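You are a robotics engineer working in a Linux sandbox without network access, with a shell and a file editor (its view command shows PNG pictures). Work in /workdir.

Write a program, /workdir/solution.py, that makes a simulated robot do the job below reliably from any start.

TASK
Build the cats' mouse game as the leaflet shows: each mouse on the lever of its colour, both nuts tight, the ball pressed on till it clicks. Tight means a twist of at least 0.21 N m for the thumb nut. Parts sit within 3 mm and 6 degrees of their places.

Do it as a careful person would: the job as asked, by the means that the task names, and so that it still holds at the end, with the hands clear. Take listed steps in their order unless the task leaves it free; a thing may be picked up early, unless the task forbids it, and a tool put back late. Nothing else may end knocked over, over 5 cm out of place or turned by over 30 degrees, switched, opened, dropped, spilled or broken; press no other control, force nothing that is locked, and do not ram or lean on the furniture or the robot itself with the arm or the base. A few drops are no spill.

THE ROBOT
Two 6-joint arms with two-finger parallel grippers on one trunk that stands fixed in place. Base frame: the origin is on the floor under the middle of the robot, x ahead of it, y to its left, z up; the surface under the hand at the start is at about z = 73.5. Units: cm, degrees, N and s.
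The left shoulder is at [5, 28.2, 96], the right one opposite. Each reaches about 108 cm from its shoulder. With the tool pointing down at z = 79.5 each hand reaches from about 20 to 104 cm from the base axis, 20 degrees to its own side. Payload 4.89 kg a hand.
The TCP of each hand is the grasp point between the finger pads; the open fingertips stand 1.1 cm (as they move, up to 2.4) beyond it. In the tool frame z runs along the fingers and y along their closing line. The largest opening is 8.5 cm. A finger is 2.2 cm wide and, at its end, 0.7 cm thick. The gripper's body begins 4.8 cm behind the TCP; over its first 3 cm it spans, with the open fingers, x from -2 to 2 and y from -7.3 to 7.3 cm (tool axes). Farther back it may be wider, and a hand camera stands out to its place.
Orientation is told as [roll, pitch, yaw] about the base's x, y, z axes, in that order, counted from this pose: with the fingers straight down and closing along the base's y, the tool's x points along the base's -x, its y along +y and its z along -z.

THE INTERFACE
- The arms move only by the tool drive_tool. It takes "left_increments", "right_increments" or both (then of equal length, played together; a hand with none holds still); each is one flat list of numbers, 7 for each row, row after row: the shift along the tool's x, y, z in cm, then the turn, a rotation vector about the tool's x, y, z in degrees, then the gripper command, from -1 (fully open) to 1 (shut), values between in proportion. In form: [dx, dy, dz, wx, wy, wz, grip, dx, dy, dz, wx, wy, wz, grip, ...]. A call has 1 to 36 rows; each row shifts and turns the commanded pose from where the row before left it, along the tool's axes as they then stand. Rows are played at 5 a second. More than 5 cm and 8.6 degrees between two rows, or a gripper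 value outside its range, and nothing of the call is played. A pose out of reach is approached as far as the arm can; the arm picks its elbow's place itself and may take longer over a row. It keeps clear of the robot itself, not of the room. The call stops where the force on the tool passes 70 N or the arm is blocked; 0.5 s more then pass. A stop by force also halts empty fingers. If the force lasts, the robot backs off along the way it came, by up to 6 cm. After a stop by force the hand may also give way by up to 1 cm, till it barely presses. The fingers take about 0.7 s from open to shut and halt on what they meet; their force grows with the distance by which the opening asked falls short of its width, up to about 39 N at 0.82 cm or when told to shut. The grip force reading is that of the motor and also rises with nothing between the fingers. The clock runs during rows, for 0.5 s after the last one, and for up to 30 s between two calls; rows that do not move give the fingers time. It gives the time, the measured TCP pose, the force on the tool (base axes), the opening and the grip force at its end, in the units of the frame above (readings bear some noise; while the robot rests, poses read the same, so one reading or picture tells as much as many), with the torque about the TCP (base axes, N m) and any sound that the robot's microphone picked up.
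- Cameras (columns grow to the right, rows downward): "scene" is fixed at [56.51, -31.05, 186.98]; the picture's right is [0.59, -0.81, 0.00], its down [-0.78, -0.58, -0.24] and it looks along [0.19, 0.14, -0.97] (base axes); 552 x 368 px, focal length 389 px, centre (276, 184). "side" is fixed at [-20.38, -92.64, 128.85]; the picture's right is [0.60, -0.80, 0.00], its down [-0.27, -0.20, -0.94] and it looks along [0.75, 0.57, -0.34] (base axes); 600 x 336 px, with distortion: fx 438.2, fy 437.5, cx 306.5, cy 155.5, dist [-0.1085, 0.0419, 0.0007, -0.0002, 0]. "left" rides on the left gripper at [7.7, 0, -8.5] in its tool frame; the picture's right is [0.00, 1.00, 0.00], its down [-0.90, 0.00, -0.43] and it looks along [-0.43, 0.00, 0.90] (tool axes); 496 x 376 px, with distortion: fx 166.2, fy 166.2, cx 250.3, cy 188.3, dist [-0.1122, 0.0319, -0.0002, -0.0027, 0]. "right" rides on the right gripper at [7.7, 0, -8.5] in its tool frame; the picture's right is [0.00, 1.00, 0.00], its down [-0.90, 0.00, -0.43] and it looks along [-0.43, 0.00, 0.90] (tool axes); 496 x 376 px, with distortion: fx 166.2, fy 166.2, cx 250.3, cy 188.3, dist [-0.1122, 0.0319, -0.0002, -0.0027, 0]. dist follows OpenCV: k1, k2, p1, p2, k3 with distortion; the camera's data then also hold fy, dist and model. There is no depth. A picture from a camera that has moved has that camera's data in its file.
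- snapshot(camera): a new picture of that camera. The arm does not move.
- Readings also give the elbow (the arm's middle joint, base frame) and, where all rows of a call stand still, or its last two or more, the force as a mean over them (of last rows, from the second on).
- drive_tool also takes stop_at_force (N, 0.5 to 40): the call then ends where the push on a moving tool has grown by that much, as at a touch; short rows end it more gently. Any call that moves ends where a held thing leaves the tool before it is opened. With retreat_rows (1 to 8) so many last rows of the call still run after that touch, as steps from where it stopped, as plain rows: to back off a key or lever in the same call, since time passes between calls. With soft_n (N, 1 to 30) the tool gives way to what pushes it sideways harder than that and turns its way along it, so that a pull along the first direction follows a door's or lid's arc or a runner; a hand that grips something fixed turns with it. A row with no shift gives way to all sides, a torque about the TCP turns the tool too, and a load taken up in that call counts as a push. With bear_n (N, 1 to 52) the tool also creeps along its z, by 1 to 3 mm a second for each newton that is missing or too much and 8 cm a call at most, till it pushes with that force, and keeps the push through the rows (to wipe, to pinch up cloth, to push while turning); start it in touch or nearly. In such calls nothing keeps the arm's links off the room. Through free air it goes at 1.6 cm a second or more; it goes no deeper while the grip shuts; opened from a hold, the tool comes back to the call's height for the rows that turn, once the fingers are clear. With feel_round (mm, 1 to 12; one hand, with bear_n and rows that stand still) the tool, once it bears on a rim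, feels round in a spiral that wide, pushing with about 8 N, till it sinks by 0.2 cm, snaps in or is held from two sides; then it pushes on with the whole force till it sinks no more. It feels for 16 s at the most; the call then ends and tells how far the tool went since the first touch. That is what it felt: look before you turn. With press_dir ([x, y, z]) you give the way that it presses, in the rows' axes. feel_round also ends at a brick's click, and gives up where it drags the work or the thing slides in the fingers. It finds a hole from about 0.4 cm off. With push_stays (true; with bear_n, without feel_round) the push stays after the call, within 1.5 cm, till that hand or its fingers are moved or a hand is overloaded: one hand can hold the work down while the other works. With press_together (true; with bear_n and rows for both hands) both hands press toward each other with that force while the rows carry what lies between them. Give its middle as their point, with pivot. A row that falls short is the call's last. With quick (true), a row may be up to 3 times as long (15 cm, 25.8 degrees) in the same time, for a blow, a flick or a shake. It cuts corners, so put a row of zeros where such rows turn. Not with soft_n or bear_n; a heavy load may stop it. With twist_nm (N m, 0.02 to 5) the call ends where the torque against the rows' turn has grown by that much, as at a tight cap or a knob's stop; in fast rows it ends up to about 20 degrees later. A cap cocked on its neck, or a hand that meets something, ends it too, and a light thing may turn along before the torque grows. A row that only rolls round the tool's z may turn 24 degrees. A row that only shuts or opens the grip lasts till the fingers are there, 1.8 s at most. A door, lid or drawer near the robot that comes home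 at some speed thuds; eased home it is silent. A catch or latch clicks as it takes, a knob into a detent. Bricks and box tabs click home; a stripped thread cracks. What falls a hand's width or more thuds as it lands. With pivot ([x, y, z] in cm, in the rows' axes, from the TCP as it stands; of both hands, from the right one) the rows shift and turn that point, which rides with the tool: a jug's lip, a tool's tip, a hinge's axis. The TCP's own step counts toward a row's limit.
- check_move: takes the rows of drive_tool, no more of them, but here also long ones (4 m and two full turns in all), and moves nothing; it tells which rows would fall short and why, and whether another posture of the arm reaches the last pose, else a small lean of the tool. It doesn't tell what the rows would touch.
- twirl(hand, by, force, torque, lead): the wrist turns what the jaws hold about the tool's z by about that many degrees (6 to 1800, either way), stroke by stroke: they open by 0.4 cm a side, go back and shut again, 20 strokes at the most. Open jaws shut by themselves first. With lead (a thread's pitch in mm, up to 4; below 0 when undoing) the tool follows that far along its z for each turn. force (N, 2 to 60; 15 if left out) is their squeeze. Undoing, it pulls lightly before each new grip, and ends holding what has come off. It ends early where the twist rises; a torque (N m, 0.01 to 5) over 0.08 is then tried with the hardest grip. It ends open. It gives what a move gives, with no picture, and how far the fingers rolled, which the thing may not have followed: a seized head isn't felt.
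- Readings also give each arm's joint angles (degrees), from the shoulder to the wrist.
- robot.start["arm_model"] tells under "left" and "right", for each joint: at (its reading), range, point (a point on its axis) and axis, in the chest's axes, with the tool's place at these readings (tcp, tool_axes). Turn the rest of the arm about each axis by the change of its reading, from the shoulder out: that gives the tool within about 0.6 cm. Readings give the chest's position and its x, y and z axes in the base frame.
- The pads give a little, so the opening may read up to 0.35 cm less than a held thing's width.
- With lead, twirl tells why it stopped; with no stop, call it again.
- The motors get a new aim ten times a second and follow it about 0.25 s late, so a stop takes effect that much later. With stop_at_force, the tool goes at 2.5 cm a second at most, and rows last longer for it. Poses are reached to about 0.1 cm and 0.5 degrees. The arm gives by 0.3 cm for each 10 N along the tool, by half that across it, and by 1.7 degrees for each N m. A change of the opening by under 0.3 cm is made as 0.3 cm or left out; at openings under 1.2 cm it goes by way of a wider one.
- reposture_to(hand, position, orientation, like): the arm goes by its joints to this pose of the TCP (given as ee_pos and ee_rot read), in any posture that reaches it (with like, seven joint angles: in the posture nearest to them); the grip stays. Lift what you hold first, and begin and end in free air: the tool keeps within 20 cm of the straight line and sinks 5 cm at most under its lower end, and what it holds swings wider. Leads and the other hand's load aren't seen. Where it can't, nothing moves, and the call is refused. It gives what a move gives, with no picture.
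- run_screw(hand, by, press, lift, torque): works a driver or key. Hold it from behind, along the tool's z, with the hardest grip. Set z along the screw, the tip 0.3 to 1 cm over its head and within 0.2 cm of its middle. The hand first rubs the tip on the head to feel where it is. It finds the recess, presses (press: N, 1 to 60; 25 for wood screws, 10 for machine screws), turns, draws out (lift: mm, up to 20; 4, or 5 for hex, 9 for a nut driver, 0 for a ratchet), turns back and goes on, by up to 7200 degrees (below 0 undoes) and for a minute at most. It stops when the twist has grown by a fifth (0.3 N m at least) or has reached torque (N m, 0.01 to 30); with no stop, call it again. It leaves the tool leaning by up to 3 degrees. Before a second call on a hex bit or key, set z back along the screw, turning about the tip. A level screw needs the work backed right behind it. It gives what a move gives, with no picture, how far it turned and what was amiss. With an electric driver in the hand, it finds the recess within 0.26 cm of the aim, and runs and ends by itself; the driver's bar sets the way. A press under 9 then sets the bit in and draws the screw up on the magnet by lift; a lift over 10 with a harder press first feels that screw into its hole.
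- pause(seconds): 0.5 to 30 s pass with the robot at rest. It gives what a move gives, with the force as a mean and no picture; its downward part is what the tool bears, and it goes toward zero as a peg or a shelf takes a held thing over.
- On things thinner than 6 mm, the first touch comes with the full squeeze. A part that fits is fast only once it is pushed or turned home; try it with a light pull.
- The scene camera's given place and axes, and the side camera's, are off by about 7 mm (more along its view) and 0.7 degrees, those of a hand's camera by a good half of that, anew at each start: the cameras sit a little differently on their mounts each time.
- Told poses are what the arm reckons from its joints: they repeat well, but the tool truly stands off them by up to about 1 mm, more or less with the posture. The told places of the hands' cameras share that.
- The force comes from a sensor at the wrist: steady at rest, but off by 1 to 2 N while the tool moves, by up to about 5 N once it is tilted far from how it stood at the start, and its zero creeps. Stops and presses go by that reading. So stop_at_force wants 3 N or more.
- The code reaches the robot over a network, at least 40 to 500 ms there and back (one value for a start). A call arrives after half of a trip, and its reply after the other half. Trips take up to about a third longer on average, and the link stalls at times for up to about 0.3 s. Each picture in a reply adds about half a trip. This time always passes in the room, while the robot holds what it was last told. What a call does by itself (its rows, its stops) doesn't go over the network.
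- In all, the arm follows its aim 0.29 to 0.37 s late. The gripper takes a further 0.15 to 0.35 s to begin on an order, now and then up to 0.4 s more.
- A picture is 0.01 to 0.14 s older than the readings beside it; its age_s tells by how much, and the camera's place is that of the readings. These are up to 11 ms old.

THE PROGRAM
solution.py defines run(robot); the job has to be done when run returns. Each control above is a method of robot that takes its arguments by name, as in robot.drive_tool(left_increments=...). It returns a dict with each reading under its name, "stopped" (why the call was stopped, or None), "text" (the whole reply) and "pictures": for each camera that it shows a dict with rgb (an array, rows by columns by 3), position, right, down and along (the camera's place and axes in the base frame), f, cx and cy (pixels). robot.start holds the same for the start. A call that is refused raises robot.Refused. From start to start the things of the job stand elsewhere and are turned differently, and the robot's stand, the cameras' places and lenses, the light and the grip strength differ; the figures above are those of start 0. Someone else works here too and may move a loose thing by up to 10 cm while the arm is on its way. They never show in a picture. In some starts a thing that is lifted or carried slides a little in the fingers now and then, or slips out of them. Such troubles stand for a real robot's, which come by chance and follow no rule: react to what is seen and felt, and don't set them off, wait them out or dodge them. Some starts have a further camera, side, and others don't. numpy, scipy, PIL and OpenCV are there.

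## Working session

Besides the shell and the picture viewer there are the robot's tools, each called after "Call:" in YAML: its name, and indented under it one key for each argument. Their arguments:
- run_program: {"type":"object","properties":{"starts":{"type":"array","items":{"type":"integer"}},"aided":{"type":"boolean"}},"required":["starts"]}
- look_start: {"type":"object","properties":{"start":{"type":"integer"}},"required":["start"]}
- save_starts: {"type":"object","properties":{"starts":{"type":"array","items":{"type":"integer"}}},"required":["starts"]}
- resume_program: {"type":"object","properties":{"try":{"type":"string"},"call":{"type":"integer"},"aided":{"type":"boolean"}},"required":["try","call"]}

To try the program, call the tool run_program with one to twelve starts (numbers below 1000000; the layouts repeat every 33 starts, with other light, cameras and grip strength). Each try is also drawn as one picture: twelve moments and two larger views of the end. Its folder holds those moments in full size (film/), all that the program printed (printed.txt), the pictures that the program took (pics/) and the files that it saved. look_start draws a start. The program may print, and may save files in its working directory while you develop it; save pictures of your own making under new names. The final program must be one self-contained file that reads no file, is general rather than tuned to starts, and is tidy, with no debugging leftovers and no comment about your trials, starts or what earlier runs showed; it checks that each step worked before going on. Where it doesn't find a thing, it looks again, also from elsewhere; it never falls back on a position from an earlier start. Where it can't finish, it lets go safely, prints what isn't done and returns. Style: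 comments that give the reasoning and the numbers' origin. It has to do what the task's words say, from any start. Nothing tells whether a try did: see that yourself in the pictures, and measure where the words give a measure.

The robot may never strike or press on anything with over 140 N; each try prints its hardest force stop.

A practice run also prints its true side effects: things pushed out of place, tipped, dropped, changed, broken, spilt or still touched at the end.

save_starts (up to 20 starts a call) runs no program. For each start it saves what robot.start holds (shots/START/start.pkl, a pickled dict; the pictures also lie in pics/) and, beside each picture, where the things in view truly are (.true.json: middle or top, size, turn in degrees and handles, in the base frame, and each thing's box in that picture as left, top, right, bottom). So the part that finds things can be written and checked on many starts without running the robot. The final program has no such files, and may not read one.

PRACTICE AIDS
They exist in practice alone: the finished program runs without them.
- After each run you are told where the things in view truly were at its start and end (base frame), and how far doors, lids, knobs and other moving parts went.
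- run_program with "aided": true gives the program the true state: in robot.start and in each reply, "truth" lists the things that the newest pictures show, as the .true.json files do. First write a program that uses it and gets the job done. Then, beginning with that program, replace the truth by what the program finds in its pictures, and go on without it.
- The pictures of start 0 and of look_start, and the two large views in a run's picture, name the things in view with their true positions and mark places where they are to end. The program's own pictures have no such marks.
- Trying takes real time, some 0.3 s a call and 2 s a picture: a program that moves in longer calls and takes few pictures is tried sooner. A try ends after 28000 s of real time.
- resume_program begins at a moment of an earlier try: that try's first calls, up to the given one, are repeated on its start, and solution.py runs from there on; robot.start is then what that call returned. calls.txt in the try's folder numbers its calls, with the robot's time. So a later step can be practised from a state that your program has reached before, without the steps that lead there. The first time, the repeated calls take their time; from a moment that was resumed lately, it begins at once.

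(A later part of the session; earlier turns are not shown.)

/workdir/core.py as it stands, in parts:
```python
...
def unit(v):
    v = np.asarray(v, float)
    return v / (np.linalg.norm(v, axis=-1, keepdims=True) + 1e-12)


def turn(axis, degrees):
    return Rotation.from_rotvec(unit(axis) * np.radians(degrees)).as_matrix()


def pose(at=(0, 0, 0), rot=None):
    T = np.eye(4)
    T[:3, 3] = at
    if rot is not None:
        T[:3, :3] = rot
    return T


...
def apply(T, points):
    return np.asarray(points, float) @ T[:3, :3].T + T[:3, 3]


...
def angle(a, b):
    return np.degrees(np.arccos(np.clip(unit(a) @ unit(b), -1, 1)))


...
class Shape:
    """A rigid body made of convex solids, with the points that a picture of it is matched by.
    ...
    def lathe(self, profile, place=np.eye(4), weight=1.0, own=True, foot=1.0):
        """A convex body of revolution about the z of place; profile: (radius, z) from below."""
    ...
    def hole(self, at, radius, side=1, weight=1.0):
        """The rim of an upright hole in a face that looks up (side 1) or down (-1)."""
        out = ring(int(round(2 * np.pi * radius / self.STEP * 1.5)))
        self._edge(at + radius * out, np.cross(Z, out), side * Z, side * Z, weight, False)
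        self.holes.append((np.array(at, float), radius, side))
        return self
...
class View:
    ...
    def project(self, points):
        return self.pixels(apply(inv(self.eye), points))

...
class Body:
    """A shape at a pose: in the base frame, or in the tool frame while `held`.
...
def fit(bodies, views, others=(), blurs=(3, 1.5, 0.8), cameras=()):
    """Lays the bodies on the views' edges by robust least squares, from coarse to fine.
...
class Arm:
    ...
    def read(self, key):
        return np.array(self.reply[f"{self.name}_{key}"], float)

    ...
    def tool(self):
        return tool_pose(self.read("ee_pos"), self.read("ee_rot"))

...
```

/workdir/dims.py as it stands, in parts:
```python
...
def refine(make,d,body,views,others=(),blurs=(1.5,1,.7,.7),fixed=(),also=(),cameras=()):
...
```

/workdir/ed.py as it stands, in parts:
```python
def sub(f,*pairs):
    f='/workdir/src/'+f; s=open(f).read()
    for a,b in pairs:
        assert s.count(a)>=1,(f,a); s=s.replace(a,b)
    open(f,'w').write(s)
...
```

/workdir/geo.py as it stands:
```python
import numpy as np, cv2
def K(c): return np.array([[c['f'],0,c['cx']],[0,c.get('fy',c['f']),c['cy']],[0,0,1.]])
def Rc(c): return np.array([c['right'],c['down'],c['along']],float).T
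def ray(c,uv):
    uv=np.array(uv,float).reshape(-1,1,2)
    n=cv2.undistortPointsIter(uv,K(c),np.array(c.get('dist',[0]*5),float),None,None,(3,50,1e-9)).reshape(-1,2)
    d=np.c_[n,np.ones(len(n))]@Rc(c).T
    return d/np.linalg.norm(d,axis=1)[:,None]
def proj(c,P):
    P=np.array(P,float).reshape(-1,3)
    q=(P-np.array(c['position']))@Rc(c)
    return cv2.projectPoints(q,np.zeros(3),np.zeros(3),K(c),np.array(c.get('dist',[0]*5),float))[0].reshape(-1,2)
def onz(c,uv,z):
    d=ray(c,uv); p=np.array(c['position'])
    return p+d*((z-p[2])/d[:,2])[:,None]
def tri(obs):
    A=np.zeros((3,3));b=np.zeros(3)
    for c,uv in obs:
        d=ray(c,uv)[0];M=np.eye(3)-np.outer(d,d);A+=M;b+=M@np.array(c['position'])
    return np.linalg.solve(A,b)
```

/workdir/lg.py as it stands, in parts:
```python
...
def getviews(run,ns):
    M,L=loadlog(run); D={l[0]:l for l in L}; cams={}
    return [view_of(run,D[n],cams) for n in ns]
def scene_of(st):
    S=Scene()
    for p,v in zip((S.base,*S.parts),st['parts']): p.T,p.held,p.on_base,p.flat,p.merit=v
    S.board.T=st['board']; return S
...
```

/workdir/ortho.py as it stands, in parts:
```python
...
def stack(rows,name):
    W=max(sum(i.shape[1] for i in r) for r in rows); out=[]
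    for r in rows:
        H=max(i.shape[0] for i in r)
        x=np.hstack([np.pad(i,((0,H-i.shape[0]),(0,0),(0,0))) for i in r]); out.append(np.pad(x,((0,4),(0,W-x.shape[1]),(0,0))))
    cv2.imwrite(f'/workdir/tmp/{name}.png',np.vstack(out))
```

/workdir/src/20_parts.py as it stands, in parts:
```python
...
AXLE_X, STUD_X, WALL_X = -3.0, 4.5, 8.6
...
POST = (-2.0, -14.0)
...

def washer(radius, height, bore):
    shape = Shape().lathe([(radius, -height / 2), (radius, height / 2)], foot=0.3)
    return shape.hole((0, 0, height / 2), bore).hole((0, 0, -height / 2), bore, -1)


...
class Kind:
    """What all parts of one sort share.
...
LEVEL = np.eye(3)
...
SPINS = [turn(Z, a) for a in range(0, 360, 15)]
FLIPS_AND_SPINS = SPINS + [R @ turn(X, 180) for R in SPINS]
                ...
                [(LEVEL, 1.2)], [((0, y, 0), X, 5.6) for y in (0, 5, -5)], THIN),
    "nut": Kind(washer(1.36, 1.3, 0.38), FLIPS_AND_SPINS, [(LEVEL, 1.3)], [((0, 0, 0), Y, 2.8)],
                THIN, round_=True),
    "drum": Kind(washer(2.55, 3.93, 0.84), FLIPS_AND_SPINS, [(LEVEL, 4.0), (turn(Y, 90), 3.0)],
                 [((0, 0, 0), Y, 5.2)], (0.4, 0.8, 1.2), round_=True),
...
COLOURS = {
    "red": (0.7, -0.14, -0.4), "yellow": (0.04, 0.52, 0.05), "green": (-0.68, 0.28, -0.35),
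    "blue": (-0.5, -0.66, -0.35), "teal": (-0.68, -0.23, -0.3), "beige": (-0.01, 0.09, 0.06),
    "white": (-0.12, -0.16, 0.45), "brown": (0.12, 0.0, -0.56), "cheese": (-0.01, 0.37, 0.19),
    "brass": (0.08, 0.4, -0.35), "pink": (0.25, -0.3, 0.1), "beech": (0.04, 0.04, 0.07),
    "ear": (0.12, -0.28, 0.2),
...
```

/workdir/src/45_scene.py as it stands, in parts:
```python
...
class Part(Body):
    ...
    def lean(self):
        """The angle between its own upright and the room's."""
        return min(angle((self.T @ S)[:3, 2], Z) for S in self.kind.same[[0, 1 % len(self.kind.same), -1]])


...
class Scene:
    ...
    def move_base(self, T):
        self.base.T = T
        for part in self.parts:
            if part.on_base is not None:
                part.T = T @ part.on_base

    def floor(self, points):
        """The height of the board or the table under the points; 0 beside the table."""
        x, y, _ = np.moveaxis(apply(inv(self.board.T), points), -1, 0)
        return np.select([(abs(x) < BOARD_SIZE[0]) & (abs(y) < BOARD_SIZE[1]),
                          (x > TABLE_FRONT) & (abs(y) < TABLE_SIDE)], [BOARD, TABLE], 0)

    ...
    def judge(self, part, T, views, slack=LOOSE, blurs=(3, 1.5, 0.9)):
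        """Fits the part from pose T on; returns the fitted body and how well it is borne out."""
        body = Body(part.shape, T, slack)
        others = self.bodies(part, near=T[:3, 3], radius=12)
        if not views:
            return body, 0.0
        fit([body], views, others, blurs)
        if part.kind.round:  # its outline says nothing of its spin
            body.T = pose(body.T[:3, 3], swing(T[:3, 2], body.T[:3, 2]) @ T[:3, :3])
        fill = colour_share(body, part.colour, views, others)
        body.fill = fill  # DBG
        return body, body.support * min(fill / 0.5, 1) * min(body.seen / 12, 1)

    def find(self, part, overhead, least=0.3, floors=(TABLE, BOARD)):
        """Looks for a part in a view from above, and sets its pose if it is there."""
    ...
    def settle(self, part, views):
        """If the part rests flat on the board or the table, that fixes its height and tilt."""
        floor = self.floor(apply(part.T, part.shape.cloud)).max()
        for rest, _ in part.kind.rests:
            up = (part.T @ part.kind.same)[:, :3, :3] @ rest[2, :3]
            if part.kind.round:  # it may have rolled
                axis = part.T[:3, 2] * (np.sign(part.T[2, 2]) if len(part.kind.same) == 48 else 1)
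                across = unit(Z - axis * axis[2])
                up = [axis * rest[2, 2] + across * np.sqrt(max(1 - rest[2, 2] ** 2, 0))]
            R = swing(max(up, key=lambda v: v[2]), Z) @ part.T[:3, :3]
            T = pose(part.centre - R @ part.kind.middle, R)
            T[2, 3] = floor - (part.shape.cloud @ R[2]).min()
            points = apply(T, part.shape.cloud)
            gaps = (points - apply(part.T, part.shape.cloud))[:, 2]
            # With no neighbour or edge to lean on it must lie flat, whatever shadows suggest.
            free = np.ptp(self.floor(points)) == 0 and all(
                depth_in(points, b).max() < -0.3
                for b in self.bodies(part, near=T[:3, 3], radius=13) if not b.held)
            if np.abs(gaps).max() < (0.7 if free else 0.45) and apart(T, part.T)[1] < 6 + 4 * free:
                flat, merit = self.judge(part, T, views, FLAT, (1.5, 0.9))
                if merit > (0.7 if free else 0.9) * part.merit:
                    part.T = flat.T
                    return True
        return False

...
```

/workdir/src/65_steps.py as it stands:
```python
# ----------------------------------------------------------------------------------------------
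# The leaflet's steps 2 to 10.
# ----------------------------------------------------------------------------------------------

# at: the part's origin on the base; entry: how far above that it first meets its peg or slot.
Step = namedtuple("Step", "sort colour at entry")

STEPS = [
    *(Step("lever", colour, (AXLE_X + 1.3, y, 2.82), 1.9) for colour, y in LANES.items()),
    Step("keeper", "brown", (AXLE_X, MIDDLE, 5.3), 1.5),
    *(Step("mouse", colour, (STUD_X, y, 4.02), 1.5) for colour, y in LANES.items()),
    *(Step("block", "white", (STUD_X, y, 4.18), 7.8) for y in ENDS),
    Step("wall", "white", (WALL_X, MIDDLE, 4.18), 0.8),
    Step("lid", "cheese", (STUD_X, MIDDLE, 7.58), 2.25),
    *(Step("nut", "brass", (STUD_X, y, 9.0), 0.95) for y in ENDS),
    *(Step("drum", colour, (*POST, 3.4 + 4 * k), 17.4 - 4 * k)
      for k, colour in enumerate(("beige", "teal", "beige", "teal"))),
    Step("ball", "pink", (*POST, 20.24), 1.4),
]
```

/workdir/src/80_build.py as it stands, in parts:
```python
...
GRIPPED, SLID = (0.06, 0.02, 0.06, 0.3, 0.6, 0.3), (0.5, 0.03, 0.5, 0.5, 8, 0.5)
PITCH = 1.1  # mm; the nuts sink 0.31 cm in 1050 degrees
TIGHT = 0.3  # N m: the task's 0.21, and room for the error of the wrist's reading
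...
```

```bash
cd /workdir; cat s10.py; echo -----; cat s9.py; echo ----; cat s11.py; echo ----; cat lg.py; echo ----; cat o2.py; echo; cat ed.py; cat dims.py; ls runs; nproc
```

```text
from s9 import *
from ortho import stack
from dims import overlay
rows=[]
for run in sys.argv[1:]:
    V=sviews(run); S=Scene(); S.find_base(V[:14]); S.calibrate(V); S.find_parts(V)
    pickle.dump(([b.T for b in (S.board,S.base,*S.parts)],[(p.merit,p.flat) for p in S.parts],[v.error for v in V],V[0].camera.error,V[7].camera.error),open(f'tmp/sc_{run}.pkl','wb'))
    print(run,*check(S,int(run.split('start')[1])%33),flush=True)
-----
"""s9.py run ... : offline survey test from any run; writes tmp/top_<run>.png"""
from data import *
from lg import loadlog
from s6 import check
import time,sys,pickle
def sviews(run):
    if run.startswith('008'): return views(run)
    M,L=loadlog(run); cams={'left':Camera(),'right':Camera()}; V=[]
    for n,name,k,e in [l for l in L if l[1]=='snapshot'][:20]:
        p=dict(e['picture']); p['rgb']=cv2.imread(f'/workdir/runs/{run}/views/{n}.png')[:,:,::-1].copy()
        V.append(View(p,cams[k['camera']],e['opening']))
    return V
def top(S,V,name):
    mid=S.board.T[:2,3]; O=Overhead(V,mid-(29,TABLE_SIDE),mid+(30,TABLE_SIDE)); c=O.layer(BOARD+1.2)[0]
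    g=c[...,2]; rgb=np.dstack([g-(c[...,0]+2*c[...,1])/3,g+(c[...,1]-c[...,0])/3,g+(2*c[...,0]+c[...,1])/3])
    im=np.clip(np.exp(rgb)*(115,130,145),0,255).astype(np.uint8)[::-1,::-1]; k=2; im=cv2.resize(im,None,fx=k,fy=k)
    H,W=im.shape[:2]
    for p in S.parts:
        if p.T is None: continue
        uv=(apply(p.T,p.shape.cloud)[:,:2]-O.low)/CELL*k; uv=np.c_[W-uv[:,1],H-uv[:,0]]
        h=cv2.convexHull(uv.astype(np.int32)); cv2.polylines(im,[h],True,(255,0,255),1)
        cv2.putText(im,f'{p.colour[0]}{p.sort[:2]}{p.merit*100:.0f}',tuple(int(x) for x in uv.max(0)),0,.35,(0,0,0))
    cv2.putText(im,name,(3,12),0,.5,(255,255,255)); cv2.imwrite(f'tmp/top_{name}.png',im)
if __name__=='__main__':
  for run in sys.argv[1:]:
    s=int(run.split('start')[1])%33
    V=sviews(run); t=time.time(); S=Scene(); ok=S.find_base(V[:14]); S.calibrate(V); t1=time.time(); S.find_parts(V)
    print(run,ok,f'{t1-t:.0f}+{time.time()-t1:.0f}s',*check(S,s),flush=True); top(S,V,run)
----
from s9 import *
from ortho import stack
from dims import overlay
import glob
def load(run):
    V=sviews(run); Ts,mf,errs,cl,cr=pickle.load(open(f'tmp/sc_{run}.pkl','rb')); S=Scene()
    V[0].camera.error=cl; V[7].camera.error=cr
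    for v,e in zip(V,errs): v.error=e
    for b,T in zip((S.board,S.base,*S.parts),Ts): b.T=T
    for p,(m,f) in zip(S.parts,mf): p.merit,p.flat=m,f
    return S,V
RUNS=[f[7:-4] for f in sorted(glob.glob('tmp/sc_*.pkl'))]
def cols(p,V):
    pts=p.shape.cloud[::len(p.shape.cloud)//150+1]; pts=pts+.25*unit(pts.mean(0)-pts)
    return np.vstack([sample(v.colours,v.project(apply(p.T,pts))) for v in best_views(V,p.centre,4)])
if __name__=='__main__':
  from things import things
  NUTS={'016_start0':[(88.7,39.8),(71,-60)]}
  tiles=[]; allc={}
  for run in RUNS:
    S,V=load(run); s=int(run.split('start')[1]); out=[]
    ym=[p for p in S.parts if p.name=='yellow mouse'][0]; t=[t for t in things(s) if t['name']=='yellow mouse'][0]
    spots=[ym.centre]+[p.centre for p in S.parts if p.sort=='nut']
    if np.linalg.norm(ym.centre-t['centre'])>1: ym.T=pose(np.array(t['centre'])-2.25*Z)
    for p in S.parts: allc.setdefault(p.name,[]).append(np.median(cols(p,V),0))
    c=cols(ym,V); print(run.ljust(12),'mouse',np.median(c,0),c.std(0),'nuts',*[(np.median(cols(p,V),0),p.centre.round(0)) for p in S.parts if p.sort=='nut'])
    row=[]
    for q in spots:
        for v in best_views(V,q,2):
            u=v.project(q).astype(int); im=np.pad(v.rgb,((20,20),(20,20),(0,0)))[u[1]:u[1]+40,u[0]:u[0]+40,::-1]; row.append(cv2.resize(im,None,fx=3,fy=3,interpolation=cv2.INTER_CUBIC))
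    tiles.append(row)
  for k,v in allc.items(): print(k.ljust(14),np.median(v,0),np.min(v,0),np.max(v,0),COLOURS[k.split()[0]])
  stack([tiles[i]+tiles[i+1] for i in range(0,len(tiles),2)],'a')
----
import pickle,sys
from core import *
np.set_printoptions(precision=2,suppress=True,linewidth=220)
def loadlog(run): return pickle.load(open(f'/workdir/runs/{run}/marks.pkl','rb'))
def view_of(run,entry,cams=None):
    n,_,k,e=entry; p=dict(e['picture']); p['rgb']=cv2.imread(f'/workdir/runs/{run}/views/{n}.png')[:,:,::-1].copy()
    a=e['state']['arms'][0 if k['camera']=='left' else 1]
    if cams is not None and k['camera'] in cams: c=cams[k['camera']]
    else:
        c=Camera(); c.error=a[2].copy(); c.woods=[a[3]]*9 if a[3] is not None else []
        if cams is not None: cams[k['camera']]=c
    v=View(p,c,e['opening']); v.n=n; v.hand=k['camera']; v.state=e['state']; v.truth=e.get('truth'); return v
def getviews(run,ns):
    M,L=loadlog(run); D={l[0]:l for l in L}; cams={}
    return [view_of(run,D[n],cams) for n in ns]
def scene_of(st):
    S=Scene()
    for p,v in zip((S.base,*S.parts),st['parts']): p.T,p.held,p.on_base,p.flat,p.merit=v
    S.board.T=st['board']; return S
if __name__=='__main__':
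    M,L=loadlog(sys.argv[1]); a,b=int(sys.argv[2]),int(sys.argv[3])
    for n,name,k,e in L:
        if a<=n<=b:
            if name=='snapshot': print(n,'snap',k['camera']); continue
            h=k.get('hand') or ('left' if 'left_increments' in k else 'right'); rows=np.reshape(k.get(h+'_increments',[0]*7),(-1,7))
            print(n,name[:5],h[0],len(rows),rows[:,:6].sum(0),{x:y for x,y in k.items() if 'incr' not in x},f"t{e['time']:.1f}",np.array(e[h+'_ee_pos']),np.array(e[h+'_ee_rot']),'w',e[h+'_width'],'F',np.array(e[h+'_ft_force']),(e['stopped'] or '')[:int(sys.argv[4]) if len(sys.argv)>4 else 0],e.get('sound',''))
----
"""o2.py run:call[:x0,y0,x1,y1] ... (rows split by /) -> tmp/a.png ; suffix n = no overlay"""
from lg import *
from dims import overlay
from ortho import stack
rows=[[]]
for a in sys.argv[1:]:
    if a=='/': rows.append([]); continue
    f=a.split(':'); run=f[0] or run; raw=f[1].endswith('n'); n=int(f[1].rstrip('n'))
    crop=tuple(map(int,f[2].split(','))) if len(f)>2 else (110,30,390,300)
    v=getviews(run,[n])[0]; S=scene_of(v.state)
    im=np.ascontiguousarray(overlay(v,[] if raw else S.bodies(near=v.tool[:3,3],radius=25),min(560/(crop[2]-crop[0]),5),crop=crop)); cv2.putText(im,f'{run[4:]}:{n}',(3,15),0,.5,(255,255,255)); rows[-1].append(im)
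stack(rows,'a')

def sub(f,*pairs):
    f='/workdir/src/'+f; s=open(f).read()
    for a,b in pairs:
        assert s.count(a)>=1,(f,a); s=s.replace(a,b)
    open(f,'w').write(s)
def cut(f,start,end,new):
    f='/workdir/src/'+f; s=open(f).read(); i=s.index(start); j=s.index(end,i+1) if end else len(s)
    open(f,'w').write(s[:i]+new+s[j:])
from core import *
def upright(x,y,z=0): return pose((x,y,z))
def base(d):
    s=Shape()
    s.box((-d['px'],d['px']),(-d['py'],d['py']),(0,d['pz']),foot=0.3)
    c=d['mid']
    spans=[(c+k*5-d['bw'],c+k*5+d['bw']) for k in(-1,0,1)]+[(c+d['e0'],c+d['e1']),(c-d['e1'],c-d['e0'])]
    for y in spans:
        for x in((d['bx']-d['bo'],d['bx']-d['bi']),(d['bx']+d['bi'],d['bx']+d['bo'])): s.box(x,y,(1.2,d['bz']),foot=0)
    for k in(-1,1):
        s.lathe([(d['kr'],4.4),(d['kr'],d['kz'])],upright(d['bx'],c+k*d['ky']),foot=0)
        s.lathe([(d['sr'],1.2),(d['sr'],d['sz'])],upright(d['sx'],c+k*d['sy']),foot=0)
        s.lathe([(d['tr'],d['sz']),(d['tr'],d['tz'])],upright(d['sx'],c+k*d['sy']),foot=0)
        for j in(-1,1): s.lathe([(d['dr'],1.2),(d['dr'],d['dz'])],upright(d['sx']+j*d['dx'],c+k*d['sy']),foot=0)
        s.box((d['w1'],d['w2']),sorted((c+k*d['wy0'],c+k*d['wy1'])),(1.2,d['wz']),foot=0)
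    s.box((d['r0'],d['r1']),(c-d['ry'],c+d['ry']),(1.2,d['rz']),foot=0)
    s.box((d['w0'],d['w1']),(c-d['wy'],c+d['wy']),(1.2,d['wz']),foot=0)
    s.box((d['w2'],d['w3']),(c-d['wy1'],c+d['wy1']),(1.2,d['wz']),foot=0)
    s.lathe([(d['Pr'],1.2),(d['Pr'],d['Pz'])],upright(d['Px'],d['Py']),foot=0)
    s.lathe([(d['Qr'],d['Pz']),(d['Qr'],d['Qz'])],upright(d['Px'],d['Py']),foot=0)
    return s
D={}
D['base']=dict(px=10,py=18,pz=1.2,mid=4.4,bw=1.4,e0=8.6,e1=12.5,bx=-3,bo=1.2,bi=.45,bz=4.4,kr=.4,kz=6.0,ky=11.2,sr=.3,sz=8,tr=.4,tz=9.5,sx=4.5,sy=11.2,dr=.25,dz=2.2,dx=1.8,
 w0=7.1,w1=7.6,w2=9.5,w3=10,wy=9.5,wy0=12.6,wy1=13.1,wz=2.2,r0=5.4,r1=6.6,ry=9.5,rz=2.7,Pr=.7,Pz=17.5,Px=-2,Py=-14,Qr=.4,Qz=18.8)
def lid(d):
    s=Shape().box((-d['x'],d['x']),(-d['y'],d['y']),(0,d['z']),foot=.3)
    for y in(-7.5,-2.5,2.5,7.5): s.hole((0,y*d['pitch']/5,d['z']),d['R'])
    for y in(-1,1): s.hole((0,y*d['hy'],d['z']),d['r'])
    return s
D['lid']=dict(x=2.8,y=12.8,z=1.2,R=1.8,r=.5,hy=11.2,pitch=5)
def overlay(view,bodies,scale=3,crop=None,others=()):
    im=cv2.resize(view.rgb[:,:,::-1],None,fx=scale,fy=scale,interpolation=cv2.INTER_CUBIC)
    im=np.ascontiguousarray(np.clip(im*(215./np.percentile(view.rgb,98)),0,255).astype(np.uint8)); allp=[]
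    for b in bodies:
        rows=outline(b,view,[*bodies,*others]); uv=view.project(apply(b.pose_in(view),rows[:,:3])); allp.append(uv)
        for p in (uv+.5)*scale-.5: cv2.circle(im,(int(p[0]*16),int(p[1]*16)),12,(255,0,255),-1,cv2.LINE_AA,4)
    if crop is None: return im
    if isinstance(crop,int):
        a=np.vstack(allp)
        if not len(a): return im[:10,:10]
        crop=(*np.maximum(a.min(0)-crop,0),*(a.max(0)+crop))
    x0,y0,x1,y1=[int(v*scale) for v in crop]; return im[y0:y1,x0:x1]
def refine(make,d,body,views,others=(),blurs=(1.5,1,.7,.7),fixed=(),also=(),cameras=()):
    for blur in blurs:
        body.shape=make(d); fit([body,*also],views,others,(blur,),cameras)
        names=[k for k in d if k not in fixed]; s0=body.shape
        # index rows through the weight-free copies
        Js=[];rs=[];ws=[]
        alt=[]
        for k in names:
            e=dict(d);e[k]+=1e-5; s=make(e)
            if s.edges.shape!=s0.edges.shape or s.skin.shape!=s0.skin.shape: e[k]-=2e-5; s=make(e); sg=-1
            else: sg=1
            alt.append(sg*np.r_[s.edges[:,:3]-s0.edges[:,:3],s.skin[:,:3]-s0.skin[:,:3]]/1e-5)
        alt=np.array(alt)
        from scipy.spatial import cKDTree
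        tree=cKDTree(np.r_[s0.edges[:,:3],s0.skin[:,:3]])
        for v in views:
            rows=outline(body,v,[*also,*others])
            if len(rows)<4: continue
            t=Trace(body,v,rows,np.ceil(2*blur+1)); gap,w,pts,slope=t.residuals(blur); T=body.pose_in(v)
            idx=tree.query(rows[:,:3])[1]
            J=np.einsum('kni,ni->nk',alt[:,idx],slope@T[:3,:3])
            Js.append(np.c_[J,slope,np.radians(np.cross(pts-T[:3,3],slope))]);rs.append(gap);ws.append(w)
        J=np.vstack(Js);r=np.concatenate(rs);w=np.concatenate(ws)
        N=(J.T*w)@J+np.diag(np.r_[np.full(len(names),1/.3**2),body.slack**-2.]); x=np.linalg.solve(N,(J.T*w)@r); sd=np.sqrt(np.diag(np.linalg.inv(N)))
        for k,dx in zip(names,x): d[k]+=1.3*dx
    body.shape=make(d)
    print(' '.join(f'{k}={d[k]:.2f}'+('?' if s>.03 else '') for k,s in zip(names,sd)),'| rms',round(np.sqrt(np.average(r*r,weights=w)),2),'sup',round(body.support,2),np.round(body.T[:3,3],2),round(heading(body.T),2),round(angle(body.T[:3,2],Z),1))
def lever(d):
    s=Shape().box((d['x0'],d['x1']),(-d['y'],d['y']),(0,d['z']),foot=.3)
    s.lathe([(d['R'],d['z']),(d['R'],d['pz'])],upright(d['px'],0))
    s.lathe([(d['r'],d['z']),(d['r'],d['gz'])],upright(d['gx'],0),own=False,foot=0)
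    s.lathe([(d['ar'],-d['al']),(d['ar'],d['al'])],pose((d['ax'],0,d['az']),turn(X,90)),own=False)
    return s
D['lever']=dict(x0=-8,x1=8.3,y=.9,z=1.2,R=1.5,pz=1.7,px=-6.8,r=.3,gz=2.7,gx=6.7,ar=.3,al=2.1,ax=-1,az=.6)
def block(d):
    s=Shape().box((-d['x'],d['x']),(-d['y'],d['y']),(0,d['z']),foot=.3)
    s.hole((0,0,d['z']),d['R'])
    for x in(-1,1): s.hole((x*d['hx'],0,d['z']),d['r'])
    return s
D['block']=dict(x=2.8,y=1.2,z=5.5,R=.45,r=.35,hx=1.8)
def wall(d): return Shape().box((-d['x'],d['x']),(-d['y'],d['y']),(0,d['z']),foot=.3)
D['wall']=dict(x=.8,y=12.5,z=5.5)
def keeper(d):
    s=Shape().box((-d['x'],d['x']),(-d['y'],d['y']),(0,d['z']),foot=.3)
    for y in(-1,1): s.hole((0,y*d['hy'],d['z']),d['r'])
    return s
D['keeper']=dict(x=1.2,y=12.5,z=1.2,r=.45,hy=11.3)
def drum(d): return Shape().lathe([(d['R'],0),(d['R'],d['z'])],foot=.3).hole((0,0,d['z']),d['r'])
D['drum']=dict(R=2.6,z=4,r=.85); D['nut']=dict(R=1.3,z=1.0,r=.4)
def pads(d):
    s=Shape()
    for k in(-1,1): s.box((d['x0'],d['x1']),sorted((k*d['y0']+d['c'],k*d['y1']+d['c'])),(d['z0'],d['z1']),foot=0)
    return s
D['pads']=dict(x0=-1.1,x1=1.1,y0=4.25,y1=5.0,z0=-2.3,z1=1.06,c=0)
def mouse(d):
    s=Shape().lathe([(d['r0'],0),(d['r1'],1.2),(d['r2'],2.2),(d['r3'],2.8),(d['r4'],3.4),(d['r5'],3.9),(d['r6'],4.3),(.2,d['z'])],foot=.3)
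    return s
D['mouse']=dict(r0=1.28,r1=1.3,r2=1.3,r3=1.2,r4=1.0,r5=.75,r6=.45,z=4.55)
def ball(d):
    a=np.radians(np.linspace(-42,90,13))
    s=Shape().lathe(np.c_[d['R']*np.cos(a),d['R']*np.sin(a)],foot=0)
    return s.lathe([(d['r'],-d['l']),(d['r'],-1.4)],own=False)
D['ball']=dict(R=1.98,r=1.35,l=3.0)
003_start0
004_start0
004_start4
005_start0
006_start0
007_start0
008_start10
008_start14
008_start17
008_start18
008_start2
008_start22
008_start25
008_start3
008_start31
008_start4
008_start8
008_start9
009_start2
009_start22
009_start8
010_start2
011_start8
012_start2
012_start8
013_start8
014_start8
015_start8
016_start0
016_start14
016_start31
016_start4
017_start4
018_start4
019_start4
020_start4
021_start4
022_start14
023_start14
2
```

```bash
cd /workdir; grep -n "nut" runs/016_start*/log.txt runs/015_start8/log.txt | grep -E "plan|take" | cut -c1-200; cat s13.py | head -40
```

```text
runs/016_start14/log.txt:141:[424] plan brass nut [81.84 23.73 75.09] merit 0.92 lean 0 flat True 0.0
runs/016_start14/log.txt:142:[427] take brass nut left angles [-0.02 -0.03  0.  ] shift [0.02 0.04 0.02] 0.0deg merit 0.93
runs/016_start14/log.txt:154:[453] plan brass nut [ 75.71 -49.82  75.08] merit 0.92 lean 0 flat True 0.0
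runs/016_start14/log.txt:155:[456] take brass nut right angles [ 0.   -0.01 -0.  ] shift [0.03 0.04 0.02] 0.0deg merit 0.84
runs/016_start4/log.txt:134:[406] plan brass nut [76.51 36.77 75.08] merit 0.92 lean 0 flat True 0.0
runs/016_start4/log.txt:135:[409] take brass nut left angles [-0.   -0.03  0.  ] shift [0.01 0.01 0.01] 0.0deg merit 0.93
runs/016_start4/log.txt:147:[435] plan brass nut [ 64.36 -37.96  74.19] merit 0.91 lean 0 flat True 0.0
runs/016_start4/log.txt:148:[438] take brass nut right angles [-0.01 -0.02 -0.  ] shift [0.02 0.03 0.02] 0.0deg merit 0.92
from s11 import *
from lg import getviews,scene_of
from dims import refine
W=getviews('016_start0',[179,176,98,101,174])
def nut(d):
    s=Shape().lathe([(d['R'],d['z0']),(d['R'],d['z1'])]).lathe([(d['r'],d['zb']),(d['r'],d['z0'])])
    return s.hole((0,0,d['z1']),d['h']).hole((0,0,d['zb']),d['h'],-1)
d=dict(R=1.36,z0=-.3,z1=.65,r=.8,zb=-.8,h=.38)
d=dict(R=1.38,z0=-.35,z1=.65,r=.75,zb=-.85,h=.38)
b=Body(nut(d),pose((89.03,27.8,74.95),swing(Z,np.array((.03,.94,.35)))),(.8,.8,.5,8,8,10)); fit([b],W,(),(3,2,1))
refine(nut,d,b,W,fixed=('z1',),blurs=(2,1.5,1,1,.7,.7)); print(b.T[:3,2], apply(b.T,b.shape.cloud)[:,2].min())
rows=[[overlay(v,[b],8,crop=8) for v in W]]
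for run,ns in ('016_start14',[422,424,427]),('016_start14',[451,453,456]):
    W=getviews(run,ns); S=scene_of(W[-1].state); p=min([p for p in S.parts if p.sort=='nut'],key=lambda p:np.linalg.norm(p.centre-W[-1].tool[:3,3]))
    e=dict(d); b=Body(nut(d),p.T,(.3,.3,.3,1,1,1)); refine(nut,e,b,W,fixed=('z1','r','zb')); print(p.T[:3,3]); rows.append([overlay(v,[b],8,crop=8) for v in W])
stack([rows[0],rows[1]+rows[2]],'a')grep: runs/015_start8/log.txt: No such file or directory
```

```bash
cd /workdir; sed -n 136,165p runs/016_start14/log.txt | cut -c1-260; ls runs/016_start14/views | sort -n | tr '\n' ' ' | tail -c 400
```

```text
[412]    line up [-0.15 -0.05 -1.46] [ 0.17 -0.03  0.4 ] held [ 0.07  0.04 -0.28] [0.27 0.18 0.26] base 0.0 [-0.   -0.34  0.01] sup [0.76 0.61]
[414]    line up [ 0.02 -0.07 -0.06] [ 0.14  0.11 -0.28] held [ 0.07  0.03 -0.28] [0.36 0.17 0.28] base -0.07 [-0.03 -0.27 -0.17] sup [0.76 0.63]
[416]    lower 4 [ 0.1  -0.02  0.19] F [-0.7  0.6 -0.5] M [-0.06 -0.02 -0.01] True
[419]    seated [ 0.01 -0.01 -0.02] [-0.03 -0.52  0.15] sup 0.87 0.85 base [78.63 -8.   74.4 ] -0.1
[419] ===== step ('nut', 'brass') t=850
[424] plan brass nut [81.84 23.73 75.09] merit 0.92 lean 0 flat True 0.0
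[427] take brass nut left angles [-0.02 -0.03  0.  ] shift [0.02 0.04 0.02] 0.0deg merit 0.93
[430]    width 2.77 2.8 off [0.01 0.03 0.05] [-0.18  0.17 -0.  ] F [ 0.1 -0.8  1.4] None
[432]    line up [-0.21 -0.03 -1.58] [ 0.46 -0.   -0.05] held [-0.05  0.04 -0.05] [ 0.1  -0.19  0.  ] base 0.05 [ 0.09 -0.41 -0.08] sup [0.83 0.72]
[434]    line up [ 0.02 -0.02 -0.17] [ 0.1   0.06 -0.03] held [-0.04  0.04 -0.05] [ 0.1  -0.22  0.  ] base -0.12 [ 0.11 -0.13 -0.06] sup [0.93 0.76]
[436]    lower 4 [-0.01  0.06  0.73] F [-0.2  0.   2.1] M [ 0.   -0.06  0.01] True
[437]    twirl [-0.05  0.08  0.27] [  -0.3    1.  -169.9] ['fingers rolled: 1070.0', 'strokes: 7']
[439]    nut [ 4.39 15.8   9.5 ] 0.8 [-0.06 -0.01  0.27]
[441]    twirl [-0.16  0.18 -0.14] [  -0.4    0.8 -169.7] ['fingers rolled: 1070.0', 'strokes: 7']
[443]    nut [ 4.47 15.78  9.08] 0.73 [ 0.04 -0.06  0.24]
[445]    twirl [-0.08  0.1  -0.15] [ 0.2 -0.1 16.3] ['fingers rolled: 32.0', 'strokes: 2', 'stopped: the twist at the wrist rose to the torque asked for']
[448]    seated [-0.    0.   -0.04] [ 0.6  -0.13  0.01] sup 0.80 0.86 base [78.58 -7.91 74.43] 0.08
[448] ===== step ('nut', 'brass') t=1047
[453] plan brass nut [ 75.71 -49.82  75.08] merit 0.92 lean 0 flat True 0.0
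[456] take brass nut right angles [ 0.   -0.01 -0.  ] shift [0.03 0.04 0.02] 0.0deg merit 0.84
[459]    width 2.81 2.8 off [-0.09  0.02  0.07] [-0.   -0.01 -0.  ] F [ 0.  -0.1  0.5] None
[461]    line up [-0.23 -0.05 -1.35] [ 0.17 -0.04 -0.09] held [-0.07  0.01 -0.09] [ 0.06 -0.39  0.  ] base -0.04 [ 0.06 -0.42  0.01] sup [0.78 0.74]
[463]    line up [ 0.   -0.06  0.05] [ 0.17 -0.1  -0.11] held [-0.06  0.02 -0.09] [ 0.07 -0.34  0.  ] base -0.03 [ 0.04 -0.41 -0.  ] sup [0.78 0.77]
[465]    lower 4 [-0.03 -0.01  0.85] F [-0.5  0.3  0.8] M [-0.03 -0.07  0.01] True
[466]    twirl [-0.05  0.06  0.54] [ 0.4  0.  39.5] ['fingers rolled: 140.0', 'strokes: 2', 'stopped: the grip shut on nothing']
[468]    nut [ 4.3  -6.78  9.39] 0.54 [-0.02  0.04 -0.41]
[470]    twirl [0.09 0.13 0.59] [ 0.4  0.  -0.2] ['fingers rolled: 0.0', 'strokes: 0', 'stopped: the jaws are shut, and hold nothing']
[472]    nut [ 4.47 -6.81  9.39] 0.5 [ 0.02 -0.06 -0.45]
[474]    twirl [0.21 0.1  0.57] [ 0.4  0.  -0.2] ['fingers rolled: 0.0', 'strokes: 0', 'stopped: the jaws are shut, and hold nothing']
[476]    nut [ 4.65 -6.81  9.34] 0.42 [ 0.05 -0.03 -0.47]
414.png 419.png 422.png 424.png 427.png 432.png 434.png 439.png 443.png 448.png 451.png 453.png 456.png 461.png 463.png 468.png 472.png 476.png 479.png 481.png 483.png 485.png 488.png 490.png 492.png 494.png 496.png 498.png 500.png 503.png 505.png 507.png 509.png 511.png 513.png 515.png 517.png 519.png 521.png 523.png 525.png 527.png 529.png 531.png 533.png 535.png 537.png 539.png 541.png 543.png 
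```

```bash
cd /workdir; cat > tmp/v1.py <<'E'
import sys; sys.path.insert(0,'/workdir')
from lg import *
from dims import overlay
from ortho import stack
rows=[]
for run,sets in (('016_start14',[(422,424,427),(451,453,456)]),('016_start4',[(404,406,409),(433,435,438)])):
  row=[]
  for ns in sets:
    W=getviews(run,ns); S=scene_of(W[-1].state); p=min([p for p in S.parts if p.sort=='nut'],key=lambda p:np.linalg.norm(p.centre-W[-1].tool[:3,3]))
    for v in W:
        u=v.project(p.centre).astype(int); h=24
        im=np.pad(v.rgb,((h,h),(h,h),(0,0)))[u[1]:u[1]+2*h,u[0]:u[0]+2*h,::-1]; im=np.clip(im*(215./np.percentile(v.rgb,98)),0,255).astype(np.uint8)
        row.append(cv2.resize(im,None,fx=4.5,fy=4.5,interpolation=cv2.INTER_CUBIC))
  rows.append(row)
row=[]
for n in (432,434,439,443,448,468):
    v=getviews('016_start14',[n])[0]; S=scene_of(v.state); u=v.project(v.tool[:3,3]+(0,0,-2) if n!=448 else v.tool[:3,3]-(0,0,7)).astype(int); h=36
    im=np.pad(v.rgb,((h,h),(h,h),(0,0)))[u[1]:u[1]+2*h,u[0]:u[0]+2*h,::-1]; im=np.clip(im*(215./np.percentile(v.rgb,98)),0,255).astype(np.uint8)
    row.append(cv2.resize(im,None,fx=3,fy=3,interpolation=cv2.INTER_CUBIC))
rows.append(row)
stack(rows,'a')
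E
python3 tmp/v1.py
```

```text
Traceback (most recent call last):
  File "/workdir/tmp/v1.py", line 13, in <module>
    row.append(cv2.resize(im,None,fx=4.5,fy=4.5,interpolation=cv2.INTER_CUBIC))
               ~~~~~~~~~~^^^^^^^^^^^^^^^^^^^^^^^^^^^^^^^^^^^^^^^^^^^^^^^^^^^^^
cv2.error: OpenCV(4.12.0) /io/opencv/modules/imgproc/src/resize.cpp:4208: error: (-215:Assertion failed) !ssize.empty() in function 'resize'
```

View /workdir/tmp/a.png

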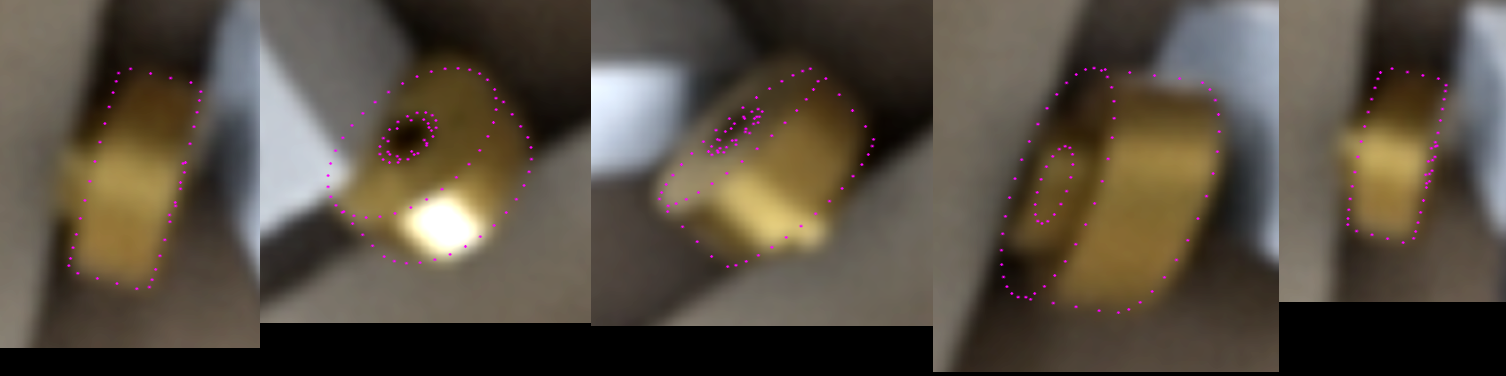

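```bash
cd /workdir; python3 - <<'E'
s=open('tmp/v1.py').read()
s=s.replace("S=scene_of(W[-1].state); p=min([p for p in S.parts if p.sort=='nut'],key=lambda p:np.linalg.norm(p.centre-W[-1].tool[:3,3]))","c=np.r_[W[-1].tool[:2,3],W[-1].tool[2,3]-5-2.1]").replace("p.centre","c")
open('tmp/v1.py','w').write(s)
E
python3 tmp/v1.py && echo ok
```

```text
ok
```

View /workdir/tmp/a.png

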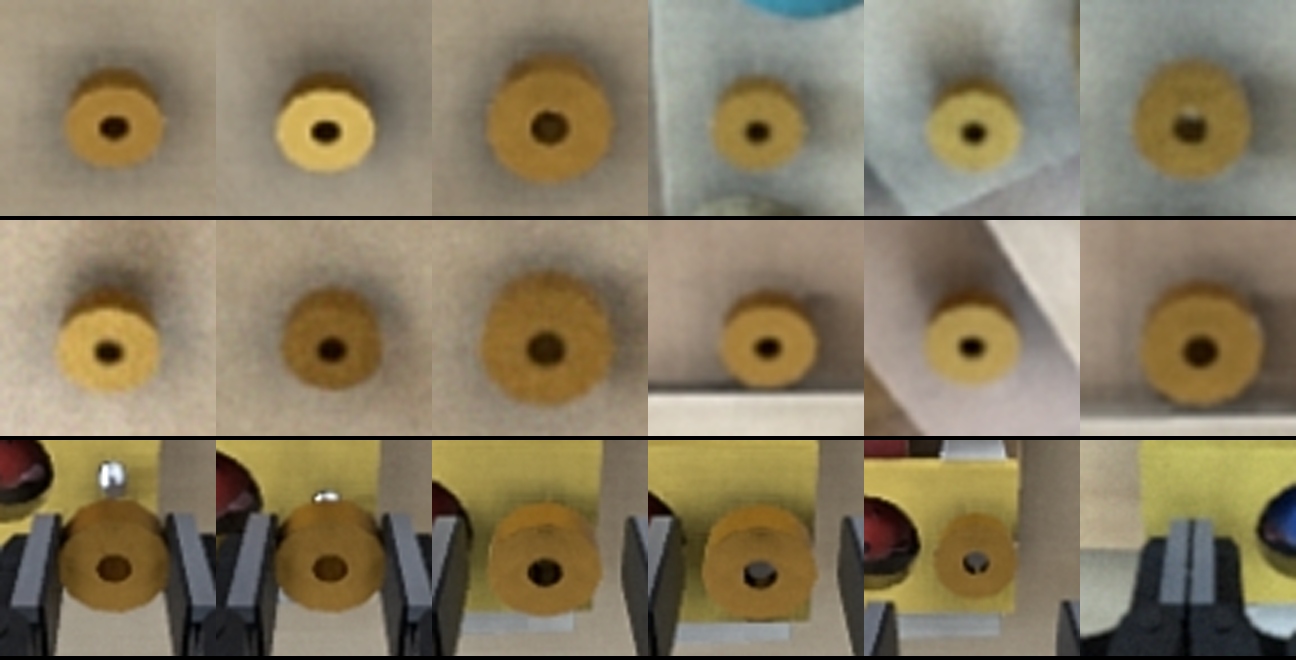

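```bash
cd /workdir; cat > tmp/v2.py <<'E'
import sys; sys.path.insert(0,'/workdir')
from lg import *
from dims import overlay,refine
from ortho import stack
def nut(d):
    s=Shape().lathe([(d['R'],d['z0']),(d['R'],d['z1'])]).lathe([(d['r'],d['zb']),(d['r'],d['z0'])])
    return s.hole((0,0,d['z1']),d['h']).hole((0,0,d['zb']),d['h'],-1)
for run,sets in (('016_start14',[(422,424,427),(451,453,456)]),('016_start4',[(404,406,409),(433,435,438)])):
  for ns in sets:
    W=getviews(run,ns); c=np.r_[W[-1].tool[:2,3],W[-1].tool[2,3]-5-2.1]
    d=dict(R=1.38,z0=-.5,z1=.5,r=.75,zb=-1,h=.38)
    b=Body(nut(d),pose(c+.2*Z),(.3,.3,.3,1,1,1)); fit([b],W,(),(3,2,1)); refine(nut,d,b,W,fixed=('z1','r','zb'))
E
python3 tmp/v2.py
```

```text
R=1.34 z0=-0.51? h=0.38 | rms 0.27 sup 0.92 [81.83 23.79 75.4 ] 0.0 0.8
R=1.35 z0=-0.43? h=0.34 | rms 0.27 sup 0.9 [ 75.72 -49.77  75.35] -0.01 1.0
R=1.34 z0=-0.52? h=0.37 | rms 0.26 sup 0.92 [76.5  36.79 75.35] 0.03 0.8
R=1.36 z0=-0.44? h=0.35 | rms 0.25 sup 0.91 [ 64.35 -37.91  74.48] 0.03 0.5
```

```bash
cd /workdir; python3 - <<'E'
from ed import *
sub('20_parts.py',
('''def washer(radius, height, bore):
    shape = Shape().lathe([(radius, -height / 2), (radius, height / 2)], foot=0.3)
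    return shape.hole((0, 0, height / 2), bore).hole((0, 0, -height / 2), bore, -1)
''','''def drum_shape():
    drum = Shape().lathe([(2.55, -1.965), (2.55, 1.965)], foot=0.3)
    return drum.hole((0, 0, 1.965), 0.84).hole((0, 0, -1.965), 0.84, -1)


def nut_shape():
    """The origin is the middle of the disc, which stands on a hub."""
    nut = Shape().lathe([(1.35, -0.48), (1.35, 0.48)]).lathe([(0.76, -1.0), (0.76, -0.48)], foot=0.5)
    return nut.hole((0, 0, 0.48), 0.37).hole((0, 0, -1.0), 0.37, -1)
'''),
('''    "nut": Kind(washer(1.36, 1.3, 0.38), FLIPS_AND_SPINS, [(LEVEL, 1.3)], [((0, 0, 0), Y, 2.8)],
                THIN, round_=True),
    "drum": Kind(washer(2.55, 3.93, 0.84), FLIPS''','''    # On its rim, a nut may stand free or lean on something.
    "nut": Kind(nut_shape(), SPINS, [(LEVEL, 1.4), (turn(Y, 90), 1.5), (turn(Y, 55), 1.5)],
                [((0, 0, 0), Y, 2.8)], (0.2, 0.45, 0.7), round_=True),
    "drum": Kind(drum_shape(), FLIPS'''),
('''    "red": (0.7, -0.14, -0.4), "yellow": (0.04, 0.52, 0.05), "green": (-0.68, 0.28, -0.35),
    "blue": (-0.5, -0.66, -0.35),''','''    "red": (0.55, -0.14, -0.3), "yellow": (0.03, 0.38, 0.1), "green": (-0.55, 0.18, -0.28),
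    "blue": (-0.38, -0.58, -0.25),'''),
('"brass": (0.08, 0.4, -0.35)','"brass": (0.12, 0.46, -0.55)'))
sub('45_scene.py',
('''        return min(angle((self.T @ S)[:3, 2], Z) for S in self.kind.same[[0, 1 % len(self.kind.same), -1]])''',
'''        return angle((self.T @ self.kind.same)[:, :3, 2], Z).min()'''),
('''                axis = part.T[:3, 2] * (np.sign(part.T[2, 2]) if len(part.kind.same) == 48 else 1)
                across = unit(Z - axis * axis[2])
                up = [axis * rest[2, 2] + across * np.sqrt(max(1 - rest[2, 2] ** 2, 0))]
''','''                axes = (part.T @ part.kind.same)[:, :3, 2]
                across = unit(Z - axes * axes[:, 2:])
                up = axes * rest[2, 2] + across * np.sqrt(max(1 - rest[2, 2] ** 2, 0))
'''),
('''        return body, body.support * min(fill / 0.5, 1) * min(body.seen / 12, 1)
''','''        # A wrong fit often takes a smaller thing for a far one, which then lies in the table.
        sunk = self.floor(apply(body.T, part.kind.middle)) - apply(body.T, part.shape.cloud)[:, 2].min()
        return body, (body.support * min(fill / 0.5, 1) * min(body.seen / 12, 1)
                      * np.interp(sunk, (1.1, 2), (1, 0.4)))
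'''),
('''        for part in self.parts:
            if part.T is None:
                self.find(part, overhead)
''','''        for least in 0.65, 0.3:  # a doubtful find must not take the place of a sure one
            for part in self.parts:
                if part.T is None:
                    self.find(part, overhead, least)
'''))
sub('65_steps.py',('(STUD_X, y, 9.0), 0.95)','(STUD_X, y, 9.18), 1.0)'),('(*POST, 20.24), 1.4)','(*POST, 20.5), 1.2)'))
sub('80_build.py',('PITCH = 1.1  # mm; the nuts sink 0.31 cm in 1050 degrees','PITCH = 1.25  # mm, as usual on a stud of 8 mm'))
E
./build.sh; cat s6.py | head -30
(python3 s10.py 008_start{2,3,4,8,9,10} 016_start{0,4} > tmp/o1.txt 2>&1 & OMP_NUM_THREADS=1 python3 s10.py 008_start{14,17,18,22,25,31} 016_start{14,31} > tmp/o2.txt 2>&1; wait); cat tmp/o1.txt tmp/o2.txt | cut -c1-300
```

```text
from data import *
from things import things
import time,sys,pickle
np.set_printoptions(precision=2,suppress=True,linewidth=200)
def check(S,s):
    TT=things(s); out=[]
    for p in S.parts:
        tr=[t for t in TT if p.sort in t['name'] and (p.colour in t['name'] or p.sort not in('lever','mouse','drum'))]
        bad=p.T is None
        if not bad:
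            tilt=angle(p.T[:3,2],Z); tilt=min(tilt,180-tilt) if len(p.kind.same) in(4,48) else tilt
            if tr:
                t=min(tr,key=lambda t:np.linalg.norm(p.centre-t['centre'])); d=np.linalg.norm(p.centre-t['centre'])
                bad=(d>.6 or abs(tilt-t['tilt'])>25) and not(p.sort=='drum' and d>4 and tilt<30)
            bad=bad or p.merit<.45
        if bad: out.append(f"\n   {p.name} true {[(t['centre'],t['tilt']) for t in tr]} "+' '.join(f"({sc:.2f} {b.T[0,3]:.0f},{b.T[1,3]:.0f} t{angle(b.T[:3,2],Z):.0f} s{b.support:.2f} f{b.fill:.2f})" for sc,b,m in p.log))
    out.insert(0,' '.join(f'{p.merit*100:.0f}/{p.lean:.0f}' if p.T is not None else '-' for p in S.parts))
    return out
if __name__=='__main__':
  for s in map(int,sys.argv[1:]):
    V=views(f'008_start{s}'); t=time.time(); S=Scene(); ok=S.find_base(V); t1=time.time(); S.find_parts(V)
    print(s,ok,f'{t1-t:.0f}+{time.time()-t1:.0f}s',S.base.T[:3,3],S.board.T[:3,3]-S.base.T[:3,3],f'{S.board.support:.2f}',*check(S,s),flush=True)
    pickle.dump(([b.T for b in (S.board,S.base,*S.parts)],V[0].camera.error,V[-1].camera.error),open(f'tmp/scene{s}.pkl','wb'))
008_start2 92/0 75/18 90/0 80/0 76/0 78/0 76/0 88/0 84/18 90/0 86/12 95/0 86/0 94/75 88/0 84/0 83/0 94/0 93/0 88/45
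008_start3 94/0 86/0 92/0 70/0 83/0 81/0 77/0 90/12 87/0 84/0 64/10 95/11 90/0 70/75 75/0 66/0 85/0 89/0 94/0 90/0
008_start4 95/0 82/0 93/0 80/0 84/0 82/0 79/0 89/0 82/12 88/0 84/14 90/0 84/90 85/53 88/0 85/0 83/0 87/0 94/0 90/0
008_start8 93/0 77/0 94/0 76/0 86/0 77/0 79/0 90/12 86/0 82/0 76/17 94/0 92/0 91/75 91/0 89/0 84/0 93/0 94/0 91/0
008_start9 94/0 82/0 92/0 64/8 72/0 80/0 68/0 88/0 85/14 87/0 82/0 93/0 78/90 84/75 74/92 85/0 67/0 87/0 93/0 85/45
008_start10 96/0 80/0 95/0 77/0 84/0 80/0 81/0 88/0 86/0 88/0 85/0 90/0 80/90 95/75 83/0 78/0 91/0 93/0 94/0 87/0
016_start0 94/0 77/0 92/0 77/0 83/0 78/0 81/0 88/0 86/0 83/0 83/0 92/0 89/8 91/75 73/92 75/1 82/0 89/0 44/52 33/22 
   yellow mouse true [([79.3, 16.4, 76.6], 0)] (0.00 79,16 t5 s0.73 f0.50) (0.00 71,-60 t1 s0.87 f0.44) (0.00 79,15 t79 s0.50 f0.39) (0.00 80,19 t86 s0.45 f0.39) (0.00 81,18 t103 s0.42 f0.37) 
   brass nut true [] (0.00 89,28 t52 s0.58 f0.38) (0.00 90,28 t106 s0.47 f0.34) (0.00 89,28 t6 s0.56 f0.37) (0.00 79,16 t37 s0.56 f0.26) (0.00 79,16 t110 s0.40 f0.27) 
   brass nut true [] (0.00 79,16 t36 s0.56 f0.26) (0.00 79,16 t108 s0.41 f0.27) (0.00 79,16 t22 s0.64 f0.26) (0.00 56,-75 t56 s0.31 f0.38)
016_start4 96/0 76/22 93/0 82/0 85/0 82/0 80/0 90/0 85/14 89/0 88/12 93/0 85/90 81/67 89/0 86/0 89/0 91/0 93/0 89/0
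008_start14 96/0 79/0 93/0 79/0 85/0 80/0 79/0 93/12 88/0 88/0 82/0 95/0 92/10 95/75 82/0 91/0 91/92 93/0 95/0 92/0
008_start17 94/0 83/0 92/0 76/0 79/0 77/0 55/0 84/0 83/11 80/0 57/10 88/0 88/0 62/75 59/0 66/0 72/0 84/0 90/0 88/0
008_start18 92/0 79/0 82/0 82/0 80/0 78/0 74/0 90/0 88/0 87/0 83/11 94/0 88/0 81/75 72/0 89/74 81/0 88/92 88/0 84/9
008_start22 95/0 89/5 96/0 78/0 86/0 82/0 79/0 92/13 89/0 88/0 81/0 91/0 88/0 90/75 86/92 83/0 87/0 88/92 91/0 86/13
008_start25 95/0 81/0 93/0 81/0 76/0 82/0 81/0 90/18 86/15 88/10 83/0 96/0 94/10 90/75 84/0 92/92 77/0 87/0 93/0 90/41
008_start31 93/0 82/0 94/0 75/0 80/0 81/0 74/0 91/16 91/0 85/18 84/0 96/10 91/0 90/75 84/0 90/0 87/0 90/0 92/0 90/0
016_start14 96/0 78/19 94/0 81/0 83/0 80/0 80/0 91/11 88/0 82/0 82/0 94/0 91/10 93/75 82/0 90/0 90/92 91/0 95/0 94/0
016_start31 93/0 74/22 94/0 77/0 80/0 81/0 80/0 91/16 90/0 89/0 88/17 95/10 93/0 94/75 70/0 78/0 88/0 92/0 94/0 85/0
```

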